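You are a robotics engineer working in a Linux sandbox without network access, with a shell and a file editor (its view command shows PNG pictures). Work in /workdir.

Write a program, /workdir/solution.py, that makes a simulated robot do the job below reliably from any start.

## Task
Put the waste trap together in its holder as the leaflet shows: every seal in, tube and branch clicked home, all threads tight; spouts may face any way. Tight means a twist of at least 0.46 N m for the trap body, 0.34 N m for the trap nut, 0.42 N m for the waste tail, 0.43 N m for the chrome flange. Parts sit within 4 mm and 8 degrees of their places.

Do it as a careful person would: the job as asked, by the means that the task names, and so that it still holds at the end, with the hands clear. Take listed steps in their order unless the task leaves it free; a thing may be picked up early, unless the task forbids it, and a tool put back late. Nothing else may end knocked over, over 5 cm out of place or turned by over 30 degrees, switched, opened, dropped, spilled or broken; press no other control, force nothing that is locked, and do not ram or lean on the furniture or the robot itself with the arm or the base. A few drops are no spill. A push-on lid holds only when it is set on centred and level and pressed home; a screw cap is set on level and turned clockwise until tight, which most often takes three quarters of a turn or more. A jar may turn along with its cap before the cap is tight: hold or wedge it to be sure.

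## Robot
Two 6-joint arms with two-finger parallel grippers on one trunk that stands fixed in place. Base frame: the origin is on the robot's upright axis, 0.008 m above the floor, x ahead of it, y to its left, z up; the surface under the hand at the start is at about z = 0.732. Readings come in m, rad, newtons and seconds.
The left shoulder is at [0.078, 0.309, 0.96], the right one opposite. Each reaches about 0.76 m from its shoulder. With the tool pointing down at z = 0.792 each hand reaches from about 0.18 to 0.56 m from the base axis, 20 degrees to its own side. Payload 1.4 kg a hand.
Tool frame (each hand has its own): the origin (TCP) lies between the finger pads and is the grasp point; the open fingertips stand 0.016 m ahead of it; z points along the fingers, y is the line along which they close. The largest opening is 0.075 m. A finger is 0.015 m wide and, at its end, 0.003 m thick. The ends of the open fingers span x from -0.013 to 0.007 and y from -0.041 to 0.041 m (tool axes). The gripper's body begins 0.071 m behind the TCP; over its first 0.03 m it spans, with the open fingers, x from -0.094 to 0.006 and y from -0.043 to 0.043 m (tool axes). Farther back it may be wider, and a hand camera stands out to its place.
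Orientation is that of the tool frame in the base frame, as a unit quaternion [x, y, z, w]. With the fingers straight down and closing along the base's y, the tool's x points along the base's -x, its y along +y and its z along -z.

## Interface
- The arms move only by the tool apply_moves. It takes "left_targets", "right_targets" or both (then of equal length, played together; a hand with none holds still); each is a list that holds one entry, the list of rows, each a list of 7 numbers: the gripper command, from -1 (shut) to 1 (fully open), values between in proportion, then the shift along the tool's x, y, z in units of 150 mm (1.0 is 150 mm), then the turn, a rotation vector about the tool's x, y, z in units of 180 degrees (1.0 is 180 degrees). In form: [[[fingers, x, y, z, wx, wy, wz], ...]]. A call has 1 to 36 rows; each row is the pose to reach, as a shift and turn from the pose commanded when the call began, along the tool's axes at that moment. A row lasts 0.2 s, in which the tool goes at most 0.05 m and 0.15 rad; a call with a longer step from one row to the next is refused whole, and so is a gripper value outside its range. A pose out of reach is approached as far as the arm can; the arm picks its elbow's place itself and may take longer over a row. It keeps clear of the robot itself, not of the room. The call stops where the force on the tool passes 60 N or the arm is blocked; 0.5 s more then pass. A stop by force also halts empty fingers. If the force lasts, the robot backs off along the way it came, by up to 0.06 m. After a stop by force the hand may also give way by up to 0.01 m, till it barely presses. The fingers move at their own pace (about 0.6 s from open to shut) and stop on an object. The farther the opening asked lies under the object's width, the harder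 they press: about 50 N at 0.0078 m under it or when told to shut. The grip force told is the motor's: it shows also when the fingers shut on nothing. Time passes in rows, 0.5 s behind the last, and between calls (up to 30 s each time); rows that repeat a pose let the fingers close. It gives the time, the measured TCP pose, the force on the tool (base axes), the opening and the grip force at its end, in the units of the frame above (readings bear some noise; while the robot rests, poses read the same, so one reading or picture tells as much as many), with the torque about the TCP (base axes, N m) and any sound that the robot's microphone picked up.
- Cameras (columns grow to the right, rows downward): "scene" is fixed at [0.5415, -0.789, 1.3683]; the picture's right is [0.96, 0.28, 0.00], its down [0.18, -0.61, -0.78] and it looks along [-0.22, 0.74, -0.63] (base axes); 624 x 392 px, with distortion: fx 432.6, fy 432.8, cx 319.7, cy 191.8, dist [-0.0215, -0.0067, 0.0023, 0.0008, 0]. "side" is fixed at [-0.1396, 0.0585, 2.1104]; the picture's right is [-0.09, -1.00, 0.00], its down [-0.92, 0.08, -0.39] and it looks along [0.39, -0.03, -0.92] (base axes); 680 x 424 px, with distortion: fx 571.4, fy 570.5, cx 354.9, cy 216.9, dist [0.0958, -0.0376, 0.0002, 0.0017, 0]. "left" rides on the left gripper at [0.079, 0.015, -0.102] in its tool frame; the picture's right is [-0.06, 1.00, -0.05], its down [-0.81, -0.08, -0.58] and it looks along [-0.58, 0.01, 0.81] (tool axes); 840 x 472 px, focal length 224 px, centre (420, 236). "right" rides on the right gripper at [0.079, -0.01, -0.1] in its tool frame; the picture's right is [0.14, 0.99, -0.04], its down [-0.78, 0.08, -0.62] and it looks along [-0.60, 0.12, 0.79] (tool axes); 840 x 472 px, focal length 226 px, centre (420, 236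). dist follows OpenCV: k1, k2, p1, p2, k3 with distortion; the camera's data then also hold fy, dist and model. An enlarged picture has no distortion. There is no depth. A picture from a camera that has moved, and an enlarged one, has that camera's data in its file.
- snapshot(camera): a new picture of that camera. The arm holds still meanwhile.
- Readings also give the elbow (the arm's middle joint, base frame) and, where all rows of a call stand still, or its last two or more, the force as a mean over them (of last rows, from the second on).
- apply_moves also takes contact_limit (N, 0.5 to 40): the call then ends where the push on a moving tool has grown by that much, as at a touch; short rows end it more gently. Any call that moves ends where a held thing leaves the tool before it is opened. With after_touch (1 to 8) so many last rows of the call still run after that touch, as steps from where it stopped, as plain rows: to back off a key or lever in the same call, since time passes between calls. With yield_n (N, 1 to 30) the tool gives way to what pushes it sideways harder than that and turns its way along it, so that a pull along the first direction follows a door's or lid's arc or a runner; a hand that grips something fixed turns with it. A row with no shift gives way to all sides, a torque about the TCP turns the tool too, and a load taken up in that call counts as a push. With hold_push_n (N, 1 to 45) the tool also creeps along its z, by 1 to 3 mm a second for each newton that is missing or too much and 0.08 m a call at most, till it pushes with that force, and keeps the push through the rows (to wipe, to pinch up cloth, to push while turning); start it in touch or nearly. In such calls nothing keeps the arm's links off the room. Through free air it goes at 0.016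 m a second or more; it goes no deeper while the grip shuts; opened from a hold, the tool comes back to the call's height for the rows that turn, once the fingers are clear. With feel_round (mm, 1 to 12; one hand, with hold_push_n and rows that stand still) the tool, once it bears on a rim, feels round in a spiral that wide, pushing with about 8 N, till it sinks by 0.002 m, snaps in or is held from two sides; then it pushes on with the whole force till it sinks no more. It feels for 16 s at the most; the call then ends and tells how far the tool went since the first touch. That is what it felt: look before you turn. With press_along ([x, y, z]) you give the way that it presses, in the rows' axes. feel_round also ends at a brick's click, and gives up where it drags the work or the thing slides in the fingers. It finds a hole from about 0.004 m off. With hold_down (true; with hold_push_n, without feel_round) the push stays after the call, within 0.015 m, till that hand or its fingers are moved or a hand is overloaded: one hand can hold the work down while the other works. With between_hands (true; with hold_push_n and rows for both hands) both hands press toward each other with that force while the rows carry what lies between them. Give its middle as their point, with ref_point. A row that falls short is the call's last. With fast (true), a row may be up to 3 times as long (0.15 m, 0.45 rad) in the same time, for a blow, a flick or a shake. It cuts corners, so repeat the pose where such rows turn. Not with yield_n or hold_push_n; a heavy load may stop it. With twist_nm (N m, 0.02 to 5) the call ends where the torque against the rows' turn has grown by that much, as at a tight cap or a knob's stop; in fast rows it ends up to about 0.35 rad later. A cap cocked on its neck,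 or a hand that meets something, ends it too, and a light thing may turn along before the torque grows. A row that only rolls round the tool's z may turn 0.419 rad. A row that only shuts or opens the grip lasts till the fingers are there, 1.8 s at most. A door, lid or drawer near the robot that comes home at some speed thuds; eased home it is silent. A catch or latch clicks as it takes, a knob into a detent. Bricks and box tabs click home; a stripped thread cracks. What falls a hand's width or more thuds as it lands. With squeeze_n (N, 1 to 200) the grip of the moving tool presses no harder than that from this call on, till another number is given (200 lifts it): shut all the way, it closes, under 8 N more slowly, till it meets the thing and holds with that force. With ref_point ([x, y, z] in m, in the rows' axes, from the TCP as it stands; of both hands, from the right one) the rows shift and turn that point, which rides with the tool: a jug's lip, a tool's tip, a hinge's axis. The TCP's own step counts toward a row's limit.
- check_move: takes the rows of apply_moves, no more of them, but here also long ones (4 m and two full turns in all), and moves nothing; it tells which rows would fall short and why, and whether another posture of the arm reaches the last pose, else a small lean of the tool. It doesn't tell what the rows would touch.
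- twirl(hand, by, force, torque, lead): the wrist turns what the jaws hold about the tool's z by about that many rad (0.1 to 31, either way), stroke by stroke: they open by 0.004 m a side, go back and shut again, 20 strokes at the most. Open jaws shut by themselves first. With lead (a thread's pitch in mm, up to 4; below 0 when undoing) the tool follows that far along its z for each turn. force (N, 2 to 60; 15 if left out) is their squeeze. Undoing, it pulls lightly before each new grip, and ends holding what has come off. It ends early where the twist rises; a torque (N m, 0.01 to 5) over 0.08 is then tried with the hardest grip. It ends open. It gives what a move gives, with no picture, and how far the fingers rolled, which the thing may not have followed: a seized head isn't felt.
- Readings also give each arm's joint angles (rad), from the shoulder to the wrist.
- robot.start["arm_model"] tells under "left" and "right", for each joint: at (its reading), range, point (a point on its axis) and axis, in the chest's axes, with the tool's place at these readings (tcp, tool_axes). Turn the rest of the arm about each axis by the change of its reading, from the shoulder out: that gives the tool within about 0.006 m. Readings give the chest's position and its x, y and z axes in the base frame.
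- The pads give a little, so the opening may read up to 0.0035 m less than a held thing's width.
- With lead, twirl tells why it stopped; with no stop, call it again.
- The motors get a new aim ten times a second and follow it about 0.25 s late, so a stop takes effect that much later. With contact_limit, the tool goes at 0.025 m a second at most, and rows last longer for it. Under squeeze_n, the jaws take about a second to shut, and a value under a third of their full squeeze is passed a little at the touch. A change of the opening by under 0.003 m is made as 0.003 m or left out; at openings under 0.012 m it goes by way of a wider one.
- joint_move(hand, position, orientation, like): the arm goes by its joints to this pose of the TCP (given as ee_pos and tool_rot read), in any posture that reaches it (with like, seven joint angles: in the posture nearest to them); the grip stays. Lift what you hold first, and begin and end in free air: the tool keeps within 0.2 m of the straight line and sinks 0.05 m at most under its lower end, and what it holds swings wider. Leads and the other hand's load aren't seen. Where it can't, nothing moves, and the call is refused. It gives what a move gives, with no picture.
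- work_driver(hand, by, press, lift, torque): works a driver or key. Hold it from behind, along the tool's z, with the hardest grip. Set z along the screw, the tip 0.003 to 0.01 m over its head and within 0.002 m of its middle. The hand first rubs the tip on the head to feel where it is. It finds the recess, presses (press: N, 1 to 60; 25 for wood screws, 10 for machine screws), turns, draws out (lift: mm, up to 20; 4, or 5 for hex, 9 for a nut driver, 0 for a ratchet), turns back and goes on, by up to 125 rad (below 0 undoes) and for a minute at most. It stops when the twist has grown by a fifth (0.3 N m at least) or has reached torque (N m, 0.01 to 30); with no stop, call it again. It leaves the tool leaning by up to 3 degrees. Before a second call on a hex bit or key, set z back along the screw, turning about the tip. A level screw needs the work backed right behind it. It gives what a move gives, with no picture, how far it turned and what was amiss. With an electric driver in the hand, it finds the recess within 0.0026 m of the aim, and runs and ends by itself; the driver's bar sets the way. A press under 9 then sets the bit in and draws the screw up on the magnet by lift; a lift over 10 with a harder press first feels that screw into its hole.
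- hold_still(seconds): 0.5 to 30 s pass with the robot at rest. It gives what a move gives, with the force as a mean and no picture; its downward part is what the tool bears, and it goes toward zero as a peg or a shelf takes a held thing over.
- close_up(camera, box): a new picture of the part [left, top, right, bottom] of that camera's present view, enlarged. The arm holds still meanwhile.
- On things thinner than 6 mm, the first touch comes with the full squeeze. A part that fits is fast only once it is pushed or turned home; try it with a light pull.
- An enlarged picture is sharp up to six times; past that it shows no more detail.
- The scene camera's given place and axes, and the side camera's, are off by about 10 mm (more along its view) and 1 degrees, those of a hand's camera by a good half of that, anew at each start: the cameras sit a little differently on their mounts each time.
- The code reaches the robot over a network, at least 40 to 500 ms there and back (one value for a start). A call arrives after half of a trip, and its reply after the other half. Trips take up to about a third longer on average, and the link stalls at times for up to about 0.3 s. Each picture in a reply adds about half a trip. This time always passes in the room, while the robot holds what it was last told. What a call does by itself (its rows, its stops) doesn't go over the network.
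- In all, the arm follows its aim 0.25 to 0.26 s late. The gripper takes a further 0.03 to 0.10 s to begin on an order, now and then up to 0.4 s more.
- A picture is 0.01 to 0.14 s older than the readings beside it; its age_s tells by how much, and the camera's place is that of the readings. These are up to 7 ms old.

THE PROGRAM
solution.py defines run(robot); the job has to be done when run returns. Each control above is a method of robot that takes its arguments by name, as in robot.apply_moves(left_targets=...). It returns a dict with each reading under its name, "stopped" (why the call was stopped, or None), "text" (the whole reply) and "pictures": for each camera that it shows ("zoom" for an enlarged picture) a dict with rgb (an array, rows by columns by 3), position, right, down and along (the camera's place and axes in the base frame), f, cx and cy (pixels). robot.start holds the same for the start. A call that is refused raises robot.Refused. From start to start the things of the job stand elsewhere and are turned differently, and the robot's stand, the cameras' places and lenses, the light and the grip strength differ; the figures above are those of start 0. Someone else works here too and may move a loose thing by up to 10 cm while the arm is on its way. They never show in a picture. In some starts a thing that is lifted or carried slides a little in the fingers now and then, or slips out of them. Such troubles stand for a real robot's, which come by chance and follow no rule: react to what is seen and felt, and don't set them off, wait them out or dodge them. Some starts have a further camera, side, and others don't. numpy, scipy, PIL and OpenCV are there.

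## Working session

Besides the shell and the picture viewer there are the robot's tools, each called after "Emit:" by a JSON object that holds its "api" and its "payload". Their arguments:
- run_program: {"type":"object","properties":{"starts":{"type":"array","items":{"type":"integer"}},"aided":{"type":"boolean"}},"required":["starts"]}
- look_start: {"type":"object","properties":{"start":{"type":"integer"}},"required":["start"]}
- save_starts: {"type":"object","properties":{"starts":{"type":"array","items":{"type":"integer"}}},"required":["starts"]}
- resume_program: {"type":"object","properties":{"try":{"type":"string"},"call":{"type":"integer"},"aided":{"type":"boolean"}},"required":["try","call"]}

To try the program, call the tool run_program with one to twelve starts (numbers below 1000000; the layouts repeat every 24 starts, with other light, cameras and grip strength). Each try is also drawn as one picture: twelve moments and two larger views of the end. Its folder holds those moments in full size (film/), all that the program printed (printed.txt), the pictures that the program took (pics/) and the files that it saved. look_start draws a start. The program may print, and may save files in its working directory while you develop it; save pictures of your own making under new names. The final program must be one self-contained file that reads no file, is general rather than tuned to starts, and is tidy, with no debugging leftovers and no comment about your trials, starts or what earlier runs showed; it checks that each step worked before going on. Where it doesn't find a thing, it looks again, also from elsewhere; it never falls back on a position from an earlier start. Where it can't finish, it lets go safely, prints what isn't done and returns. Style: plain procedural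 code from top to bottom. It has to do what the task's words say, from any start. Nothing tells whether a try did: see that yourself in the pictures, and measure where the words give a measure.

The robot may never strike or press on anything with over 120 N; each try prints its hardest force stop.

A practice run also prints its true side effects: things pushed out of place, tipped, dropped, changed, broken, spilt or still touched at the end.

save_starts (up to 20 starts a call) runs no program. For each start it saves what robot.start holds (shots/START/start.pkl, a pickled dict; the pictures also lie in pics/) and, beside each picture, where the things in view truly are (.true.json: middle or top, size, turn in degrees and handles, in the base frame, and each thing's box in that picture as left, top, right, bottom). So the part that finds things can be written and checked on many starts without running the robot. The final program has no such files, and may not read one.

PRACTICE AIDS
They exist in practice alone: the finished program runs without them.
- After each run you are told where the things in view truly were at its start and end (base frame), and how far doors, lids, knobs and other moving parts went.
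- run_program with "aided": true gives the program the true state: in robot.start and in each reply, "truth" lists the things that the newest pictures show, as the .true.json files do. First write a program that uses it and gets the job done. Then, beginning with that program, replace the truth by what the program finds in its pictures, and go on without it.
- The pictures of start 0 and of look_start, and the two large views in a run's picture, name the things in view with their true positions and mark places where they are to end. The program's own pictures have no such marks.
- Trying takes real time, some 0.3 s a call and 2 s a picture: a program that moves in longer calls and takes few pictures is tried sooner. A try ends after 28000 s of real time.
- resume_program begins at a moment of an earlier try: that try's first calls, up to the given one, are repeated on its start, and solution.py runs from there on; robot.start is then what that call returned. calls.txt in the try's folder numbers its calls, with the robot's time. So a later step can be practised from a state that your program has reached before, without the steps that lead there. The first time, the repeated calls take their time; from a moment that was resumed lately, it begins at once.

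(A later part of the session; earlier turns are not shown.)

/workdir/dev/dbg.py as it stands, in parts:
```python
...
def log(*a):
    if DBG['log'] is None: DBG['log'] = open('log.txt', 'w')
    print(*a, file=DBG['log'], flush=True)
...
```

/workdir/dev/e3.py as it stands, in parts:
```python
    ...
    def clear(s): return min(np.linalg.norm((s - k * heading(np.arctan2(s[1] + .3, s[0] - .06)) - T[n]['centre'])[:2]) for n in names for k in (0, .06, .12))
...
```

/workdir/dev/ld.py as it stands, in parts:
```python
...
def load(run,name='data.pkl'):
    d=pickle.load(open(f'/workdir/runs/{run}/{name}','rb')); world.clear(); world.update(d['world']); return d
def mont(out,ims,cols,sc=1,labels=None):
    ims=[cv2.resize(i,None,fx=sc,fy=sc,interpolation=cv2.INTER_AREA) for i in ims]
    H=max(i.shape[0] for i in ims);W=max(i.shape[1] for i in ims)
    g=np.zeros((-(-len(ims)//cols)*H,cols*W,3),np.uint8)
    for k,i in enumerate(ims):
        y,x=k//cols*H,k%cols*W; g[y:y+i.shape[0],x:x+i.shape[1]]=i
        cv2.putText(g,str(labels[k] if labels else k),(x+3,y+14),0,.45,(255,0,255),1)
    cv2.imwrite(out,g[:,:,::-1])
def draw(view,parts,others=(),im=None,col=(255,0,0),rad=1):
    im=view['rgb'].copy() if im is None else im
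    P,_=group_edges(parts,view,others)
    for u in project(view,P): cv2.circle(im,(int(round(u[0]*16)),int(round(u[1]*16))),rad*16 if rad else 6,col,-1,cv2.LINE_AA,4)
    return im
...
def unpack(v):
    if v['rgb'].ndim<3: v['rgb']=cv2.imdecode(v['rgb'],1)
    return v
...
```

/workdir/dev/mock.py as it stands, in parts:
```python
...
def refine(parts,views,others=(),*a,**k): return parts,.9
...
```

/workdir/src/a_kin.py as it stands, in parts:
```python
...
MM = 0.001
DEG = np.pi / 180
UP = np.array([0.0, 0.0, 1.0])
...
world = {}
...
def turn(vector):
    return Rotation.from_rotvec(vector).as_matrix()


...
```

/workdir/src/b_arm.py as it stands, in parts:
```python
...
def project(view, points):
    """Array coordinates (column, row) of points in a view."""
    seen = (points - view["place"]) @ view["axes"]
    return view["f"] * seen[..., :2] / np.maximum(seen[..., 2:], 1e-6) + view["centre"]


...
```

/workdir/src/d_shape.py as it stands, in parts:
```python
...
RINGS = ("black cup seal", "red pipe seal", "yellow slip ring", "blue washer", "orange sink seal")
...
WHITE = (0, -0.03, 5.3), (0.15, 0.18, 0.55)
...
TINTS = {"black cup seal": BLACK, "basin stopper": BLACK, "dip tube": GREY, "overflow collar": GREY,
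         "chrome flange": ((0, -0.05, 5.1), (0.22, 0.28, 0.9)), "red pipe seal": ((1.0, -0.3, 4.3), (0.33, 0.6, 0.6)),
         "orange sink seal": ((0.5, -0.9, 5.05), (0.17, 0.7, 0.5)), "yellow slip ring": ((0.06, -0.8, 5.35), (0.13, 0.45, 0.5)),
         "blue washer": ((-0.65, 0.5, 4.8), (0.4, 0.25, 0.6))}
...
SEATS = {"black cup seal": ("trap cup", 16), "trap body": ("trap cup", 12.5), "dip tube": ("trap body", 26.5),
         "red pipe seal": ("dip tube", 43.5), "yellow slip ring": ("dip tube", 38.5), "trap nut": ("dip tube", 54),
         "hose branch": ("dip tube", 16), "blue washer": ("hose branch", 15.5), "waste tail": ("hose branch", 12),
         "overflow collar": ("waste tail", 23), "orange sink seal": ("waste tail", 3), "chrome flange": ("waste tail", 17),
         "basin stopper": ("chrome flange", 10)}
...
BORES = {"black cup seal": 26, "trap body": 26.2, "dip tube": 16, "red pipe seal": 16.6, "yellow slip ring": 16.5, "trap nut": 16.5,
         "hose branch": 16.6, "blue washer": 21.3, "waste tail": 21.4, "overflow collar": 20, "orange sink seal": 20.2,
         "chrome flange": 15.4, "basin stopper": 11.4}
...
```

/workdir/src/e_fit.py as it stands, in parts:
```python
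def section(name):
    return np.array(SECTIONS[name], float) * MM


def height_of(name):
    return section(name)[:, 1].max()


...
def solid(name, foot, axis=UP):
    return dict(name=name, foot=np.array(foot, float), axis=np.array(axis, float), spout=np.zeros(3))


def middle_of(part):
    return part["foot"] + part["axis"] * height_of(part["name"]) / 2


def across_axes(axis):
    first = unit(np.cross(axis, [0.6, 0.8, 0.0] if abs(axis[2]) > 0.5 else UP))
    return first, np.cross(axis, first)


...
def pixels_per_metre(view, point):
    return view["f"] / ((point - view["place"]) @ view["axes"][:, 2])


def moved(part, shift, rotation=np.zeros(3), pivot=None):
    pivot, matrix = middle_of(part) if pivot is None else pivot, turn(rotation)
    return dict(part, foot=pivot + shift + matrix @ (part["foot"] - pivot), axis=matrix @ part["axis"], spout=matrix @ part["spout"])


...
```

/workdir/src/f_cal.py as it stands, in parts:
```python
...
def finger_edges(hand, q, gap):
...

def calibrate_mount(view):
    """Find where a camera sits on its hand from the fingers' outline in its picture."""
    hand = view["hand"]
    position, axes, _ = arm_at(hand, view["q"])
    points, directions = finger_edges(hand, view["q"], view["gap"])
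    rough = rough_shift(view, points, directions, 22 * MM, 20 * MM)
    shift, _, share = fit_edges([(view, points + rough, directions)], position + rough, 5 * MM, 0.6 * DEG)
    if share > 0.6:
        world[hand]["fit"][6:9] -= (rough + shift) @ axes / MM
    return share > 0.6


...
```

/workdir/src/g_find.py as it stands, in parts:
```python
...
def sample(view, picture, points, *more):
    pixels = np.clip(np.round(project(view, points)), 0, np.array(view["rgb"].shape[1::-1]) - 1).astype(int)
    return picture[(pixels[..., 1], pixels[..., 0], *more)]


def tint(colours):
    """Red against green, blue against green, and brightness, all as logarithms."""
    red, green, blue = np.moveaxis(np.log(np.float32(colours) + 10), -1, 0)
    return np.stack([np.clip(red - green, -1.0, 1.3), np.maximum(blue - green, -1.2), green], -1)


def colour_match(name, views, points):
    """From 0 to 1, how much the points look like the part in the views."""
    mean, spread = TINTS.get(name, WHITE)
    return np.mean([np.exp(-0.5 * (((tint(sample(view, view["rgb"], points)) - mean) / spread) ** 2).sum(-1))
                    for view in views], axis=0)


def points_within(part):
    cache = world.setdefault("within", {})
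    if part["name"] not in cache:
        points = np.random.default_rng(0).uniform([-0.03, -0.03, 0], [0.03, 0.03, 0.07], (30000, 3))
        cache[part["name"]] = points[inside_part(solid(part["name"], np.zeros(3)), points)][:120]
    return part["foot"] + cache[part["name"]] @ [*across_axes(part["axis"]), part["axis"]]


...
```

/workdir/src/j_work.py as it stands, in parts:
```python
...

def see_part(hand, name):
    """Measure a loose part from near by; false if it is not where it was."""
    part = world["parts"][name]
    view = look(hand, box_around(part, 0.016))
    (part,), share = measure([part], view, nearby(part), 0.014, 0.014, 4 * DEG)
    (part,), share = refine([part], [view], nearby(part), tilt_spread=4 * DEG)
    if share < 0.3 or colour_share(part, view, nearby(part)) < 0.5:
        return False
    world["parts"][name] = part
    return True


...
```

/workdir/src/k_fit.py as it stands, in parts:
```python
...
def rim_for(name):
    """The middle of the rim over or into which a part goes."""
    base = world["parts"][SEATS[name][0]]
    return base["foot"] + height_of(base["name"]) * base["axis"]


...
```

View /workdir/dev/a.png

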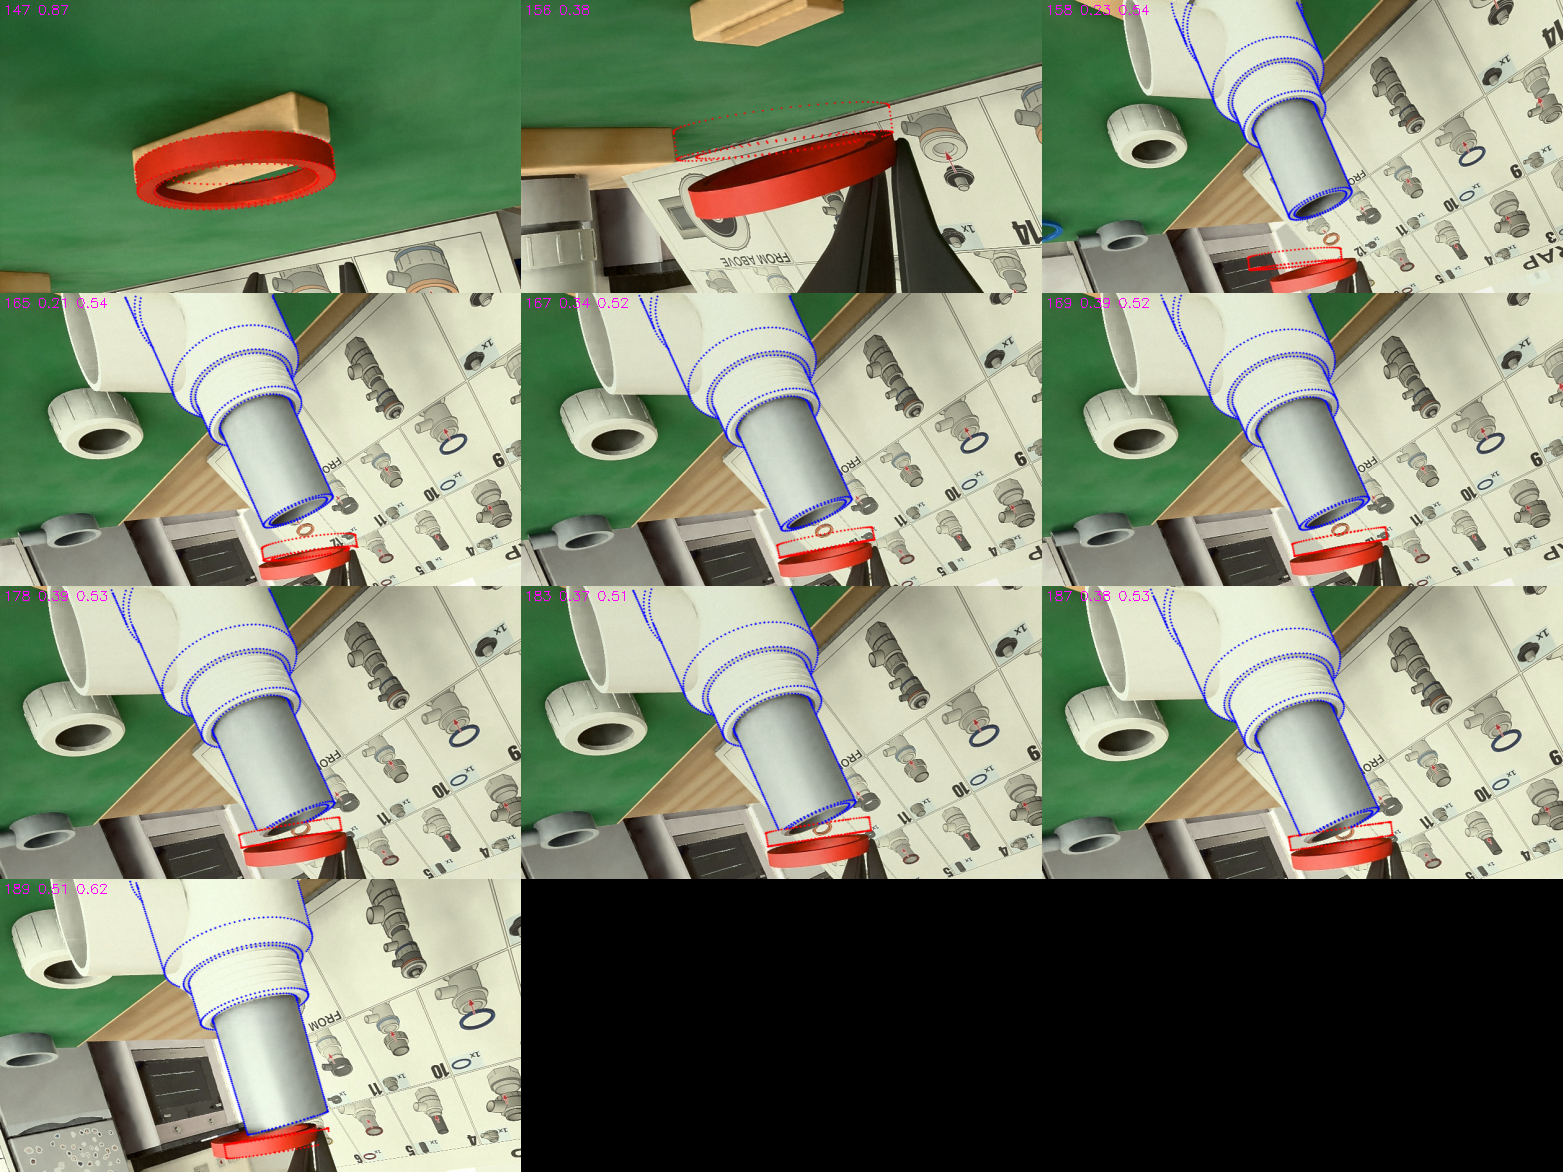

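```bash
cd /workdir && python3 - <<'E'
p='src/j_work.py'; s=open(p).read()
a=s.index('def see_part')
s=s[:a]+'''def behind_neck(view, points, rim, radius):
    """Which points an upright neck hides, and which lie inside it."""
    start, way = points - rim, view["place"] - points
    a, b = (way[..., :2] ** 2).sum(-1), (start * way)[..., :2].sum(-1)
    c = (start[..., :2] ** 2).sum(-1) - radius ** 2
    entry = (-b - np.sqrt(np.maximum(b * b - a * c, 0))) / a
    return (b * b > a * c) & (entry > 0) & (start[..., 2] + entry * way[..., 2] < 0), (c < -2 * MM * radius) & (start[..., 2] < 0)


def locate_ring(part, view, on_neck=False, shift=3 * MM, tilt=9 * DEG):
    """Find a ring near a guessed pose by its colour. Returns it and how well it stands out, from 0 to 1."""
    name, corners, (first, second) = part["name"], section(part["name"]), across_axes(part["axis"])
    outward, angles = np.sign(corners - corners.mean(0)), np.arange(36)[:, None] * np.pi / 18
    local = np.array([radius * (np.cos(angles) * first + np.sin(angles) * second) + (height - height_of(name) / 2) * part["axis"]
                      for radius, height in np.r_[corners - 0.5 * MM * outward, corners + 0.9 * MM * outward]]).reshape(-1, 3)
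    weights, rng = np.repeat([1.0, -0.7], len(local) // 2), np.random.default_rng(0)
    match = likeness(name, cv2.GaussianBlur(view["rgb"], (0, 0), 1))
    level = 0.4 * np.percentile(sample(view, match, middle_of(part) + local + rng.normal(0, shift, (20, 1, 3))), 92) + 0.02
    match = np.float32(np.tanh(2 * np.log(match / level + 1e-6))) * ~finger_mask(view)
    spread = np.array([shift] * 3 + [tilt] * 2)
    best = rng.normal(size=(1200, 5))
    for blur, count in zip(np.geomspace(1.2, 0.25, 9), [1200] + [300] * 8):
        poses = best[rng.integers(len(best), size=count)] + rng.multivariate_normal(np.zeros(5), 0.5 * np.cov(best.T), count)
        rotations = (poses * spread)[:, 3:] @ [first, second]
        points = middle_of(part) + shift * poses[:, None, :3] + local @ turn(-rotations)
        seen = sample(view, cv2.GaussianBlur(match, (0, 0), blur * MM * pixels_per_metre(view, part["foot"])), points)
        if on_neck:
            hidden, inside = behind_neck(view, points, rim_for(name), (BORES[name] - 0.6) * MM)
            seen = np.where(inside, -1.0 * (weights > 0), seen * ~hidden)
        order = np.argsort(0.8 * (poses ** 2).sum(1) - seen @ weights)[:25]
        best = poses[order]
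    own = seen[order[0]][weights > 0]
    return moved(part, shift * best[:8, :3].mean(0), rotations[order[:8]].mean(0)), own.sum() / (np.abs(own).sum() + 10)


'''+s[a:]
open(p,'w').write(s)
p='src/g_find.py'; s=open(p).read()
a=s.index('def colour_match'); b=s.index('def points_within')
s=s[:a]+'''def likeness(name, colours):
    """From 0 to 1, how much the colours look like the part."""
    mean, spread = np.float32(TINTS.get(name, WHITE))
    return np.exp(-0.5 * (((tint(colours) - mean) / spread) ** 2).sum(-1))


def colour_match(name, views, points):
    return np.mean([likeness(name, sample(view, view["rgb"], points)) for view in views], axis=0)


'''+s[b:]
open(p,'w').write(s)
p='src/f_cal.py'; s=open(p).read()
a=s.index('def calibrate_mount')
s=s[:a]+'''def finger_mask(view):
    mask = np.zeros(view["rgb"].shape[:2], np.uint8)
    for finger in np.split(project(view, finger_edges(view["hand"], view["q"], view["gap"])[0]), 2):
        cv2.fillConvexPoly(mask, cv2.convexHull(np.int32(finger)), 1)
    return cv2.dilate(mask, np.ones((9, 9))) > 0


'''+s[a:]
open(p,'w').write(s)
E
cat > dev/t13.py <<'E'
# ring estimator on saved pictures: t13.py cols scale run:n,n ...
exec(open('/workdir/dev/ld.py').read())
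ims=[];lab=[]
def tp(T,name):
    return (np.array(T[name]['centre'])-height_of(name)/2*UP)/MM
for a in sys.argv[3:]:
    run,ns=a.split(':'); s=run.split('start')[1]
    world.clear(); world.update(pickle.load(open(f'/workdir/dev/sv/{s}.pkl','rb'))[1])
    for n in ns.split(','):
        key=n.lstrip('0123456789'); n=int(n[:len(n)-len(key)])
        D=[pickle.load(open(f,'rb')) for f in sorted(glob.glob(f'/workdir/runs/{run}/m/{n:03d}_*.pkl'),key=lambda f:int(f.split('_')[-1][:-4]))]
        v=unpack(D[0]['view']); name=next(r for r in RINGS if r.startswith(key)) if key else D[0]['before'][0]['name']
        st=[d for d in D if any(p['name']==SEATS[name][0] for p in d['after'])]
        for d in st[:1]: world['parts'].update({p['name']:p for p in d['after']})
        guess=solid(name,rim_for(name)-3*MM*UP) if key else D[0]['before'][0]
        t=time.process_time(); p,sc=locate_ring(guess,v,bool(st)); t=time.process_time()-t
        oth=[q for q in st[0]['after'] if q['name']!=name] if st else []
        (p2,),sh=refine([p],[v],oth,1*MM,2*DEG,reaches=(0.8,0.5,0.4))
        T=D[0]['truth']; base=SEATS[name][0]; rim=rim_for(name) if st else guess['foot']
        f=lambda p:'%s %2.0f'%(np.round((p['foot']-rim)/MM,1),np.arccos(p['axis'][2])/DEG)
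        print(run,n,name[:5],f(p),'%.2f'%sc,'|',f(p2),'%.2f'%sh,'| T',np.round(tp(T,name)-tp(T,base)-height_of(base)/MM*UP) if st else '',T[name]['tilt'],'%.1fs'%t)
        im=draw(v,[p2],oth,col=(0,255,255)); c=np.int32(project(v,p['foot'])); im=np.pad(im,((200,200),(200,200),(0,0)))[c[1]+50:c[1]+350,c[0]:c[0]+400]
        ims.append(im); lab.append('%s:%d'%(run,n))
mont('/workdir/dev/a.png',ims,int(sys.argv[1]),float(sys.argv[2]),lab)
E
python3 dev/t13.py 5 0.8 029_start1:156,158,187,221,252,293red 028_start0:9,20,27bla,157,164red,386 028_start2:26,28bla 028_start3:29bla,200,213red 025_start0:89bla 025_start1:115bla 028_start5:306
```

```text
029_start1 156 red p [ 1.1 -1.   5.2]  6 0.72 | [ 0.9 -1.   5.2]  7 0.46 | T  15 0.1s
029_start1 158 red p [-11.6 -10.7  25.5] 12 0.53 | [-11.5 -10.5  25.4] 12 0.24 | T [-13.  -8.  27.] 15 0.2s
029_start1 187 red p [-1.  -3.1  7.1] 19 0.75 | [-0.9 -3.2  7.2] 20 0.69 | T [-1. -5.  7.] 20 0.2s
029_start1 221 red p [-1.9 -2.6  1.4] 12 0.77 | [-1.5 -2.3  1.5] 11 0.30 | T [-3. -1. -0.] 10 0.2s
029_start1 252 red p [-1.9 -0.8 -0. ] 13 0.67 | [-1.7 -0.6  0.1] 11 0.41 | T [-1. -1. -3.] 13 0.2s
029_start1 293 red p [-3.8 -4.6 -4. ] 32 0.91 | [-4.3 -4.2 -3.9] 32 0.83 | T [-4. -6. -4.] 33 0.2s
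028_start0 9 black [1.1 3.  0.2]  3 0.81 | [1.  2.7 0.4]  3 0.84 | T  3 0.1s
028_start0 20 black [ 2.8 -2.5 -2.5]  8 0.84 | [ 2.  -2.8 -1.9]  8 0.72 | T [ 3. -3. -3.] 8 0.2s
028_start0 27 black [ 0.4 -0.4 -2.6]  8 0.87 | [ 0.4 -0.6 -2.2]  7 0.71 | T [ 1. -1. -4.] 7 0.2s
028_start0 157 red p [ 0.9  2.  -0.5] 13 0.45 | [ 0.9  2.1 -0.7] 11 0.69 | T [ 1.  2. -1.] 11 0.2s
028_start0 164 red p [ 0.9  0.6 -1.4]  4 0.80 | [ 0.9  0.5 -1.3]  4 0.62 | T [ 1.  1. -1.] 4 0.2s
028_start0 386 blue  [-0.9 -0.6 -3.5]  2 0.91 | [-1.6 -1.1 -2.9]  2 0.80 | T  2 0.1s
028_start2 26 black [ 2.7  2.1 -2.2]  7 0.60 | [ 1.8  2.2 -1.5]  6 0.78 | T [ 2.  1. -2.] 5 0.2s
028_start2 28 black [ 0.5  0.3 -5.3] 21 0.71 | [-0.1  0.4 -4.6] 21 0.76 | T [ 2.  1. -6.] 20 0.2s
028_start3 29 black [-0.2 -0.1 -2.9]  8 0.80 | [ 0.2 -0.1 -3.1]  7 0.72 | T [ 1. -1. -4.] 6 0.2s
028_start3 200 red p [ 1.1  2.8 -0.9] 10 0.74 | [ 1.3  2.7 -1.2] 10 0.64 | T [ 2.  3. -2.] 9 0.2s
028_start3 213 red p [ 0.5  2.1 -2.5] 16 0.86 | [ 1.2  1.7 -3. ] 16 0.66 | T [ 1.  3. -3.] 16 0.2s
025_start0 89 black [-0.2  0.2 -2.9] 11 0.85 | [-1.  -0.5 -1.4] 12 0.78 | T [ 0. -1. -3.] 11 0.2s
025_start1 115 black [-0.2  0.3 -2.6]  8 0.73 | [-0.6  0.2 -1.8]  8 0.71 | T [ 1.  1. -3.] 7 0.2s
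028_start5 306 blue  [ 2.2 -2.5 -2.3]  5 0.89 | [ 2.3 -2.6 -2.6]  6 0.42 | T  2 0.1s
```

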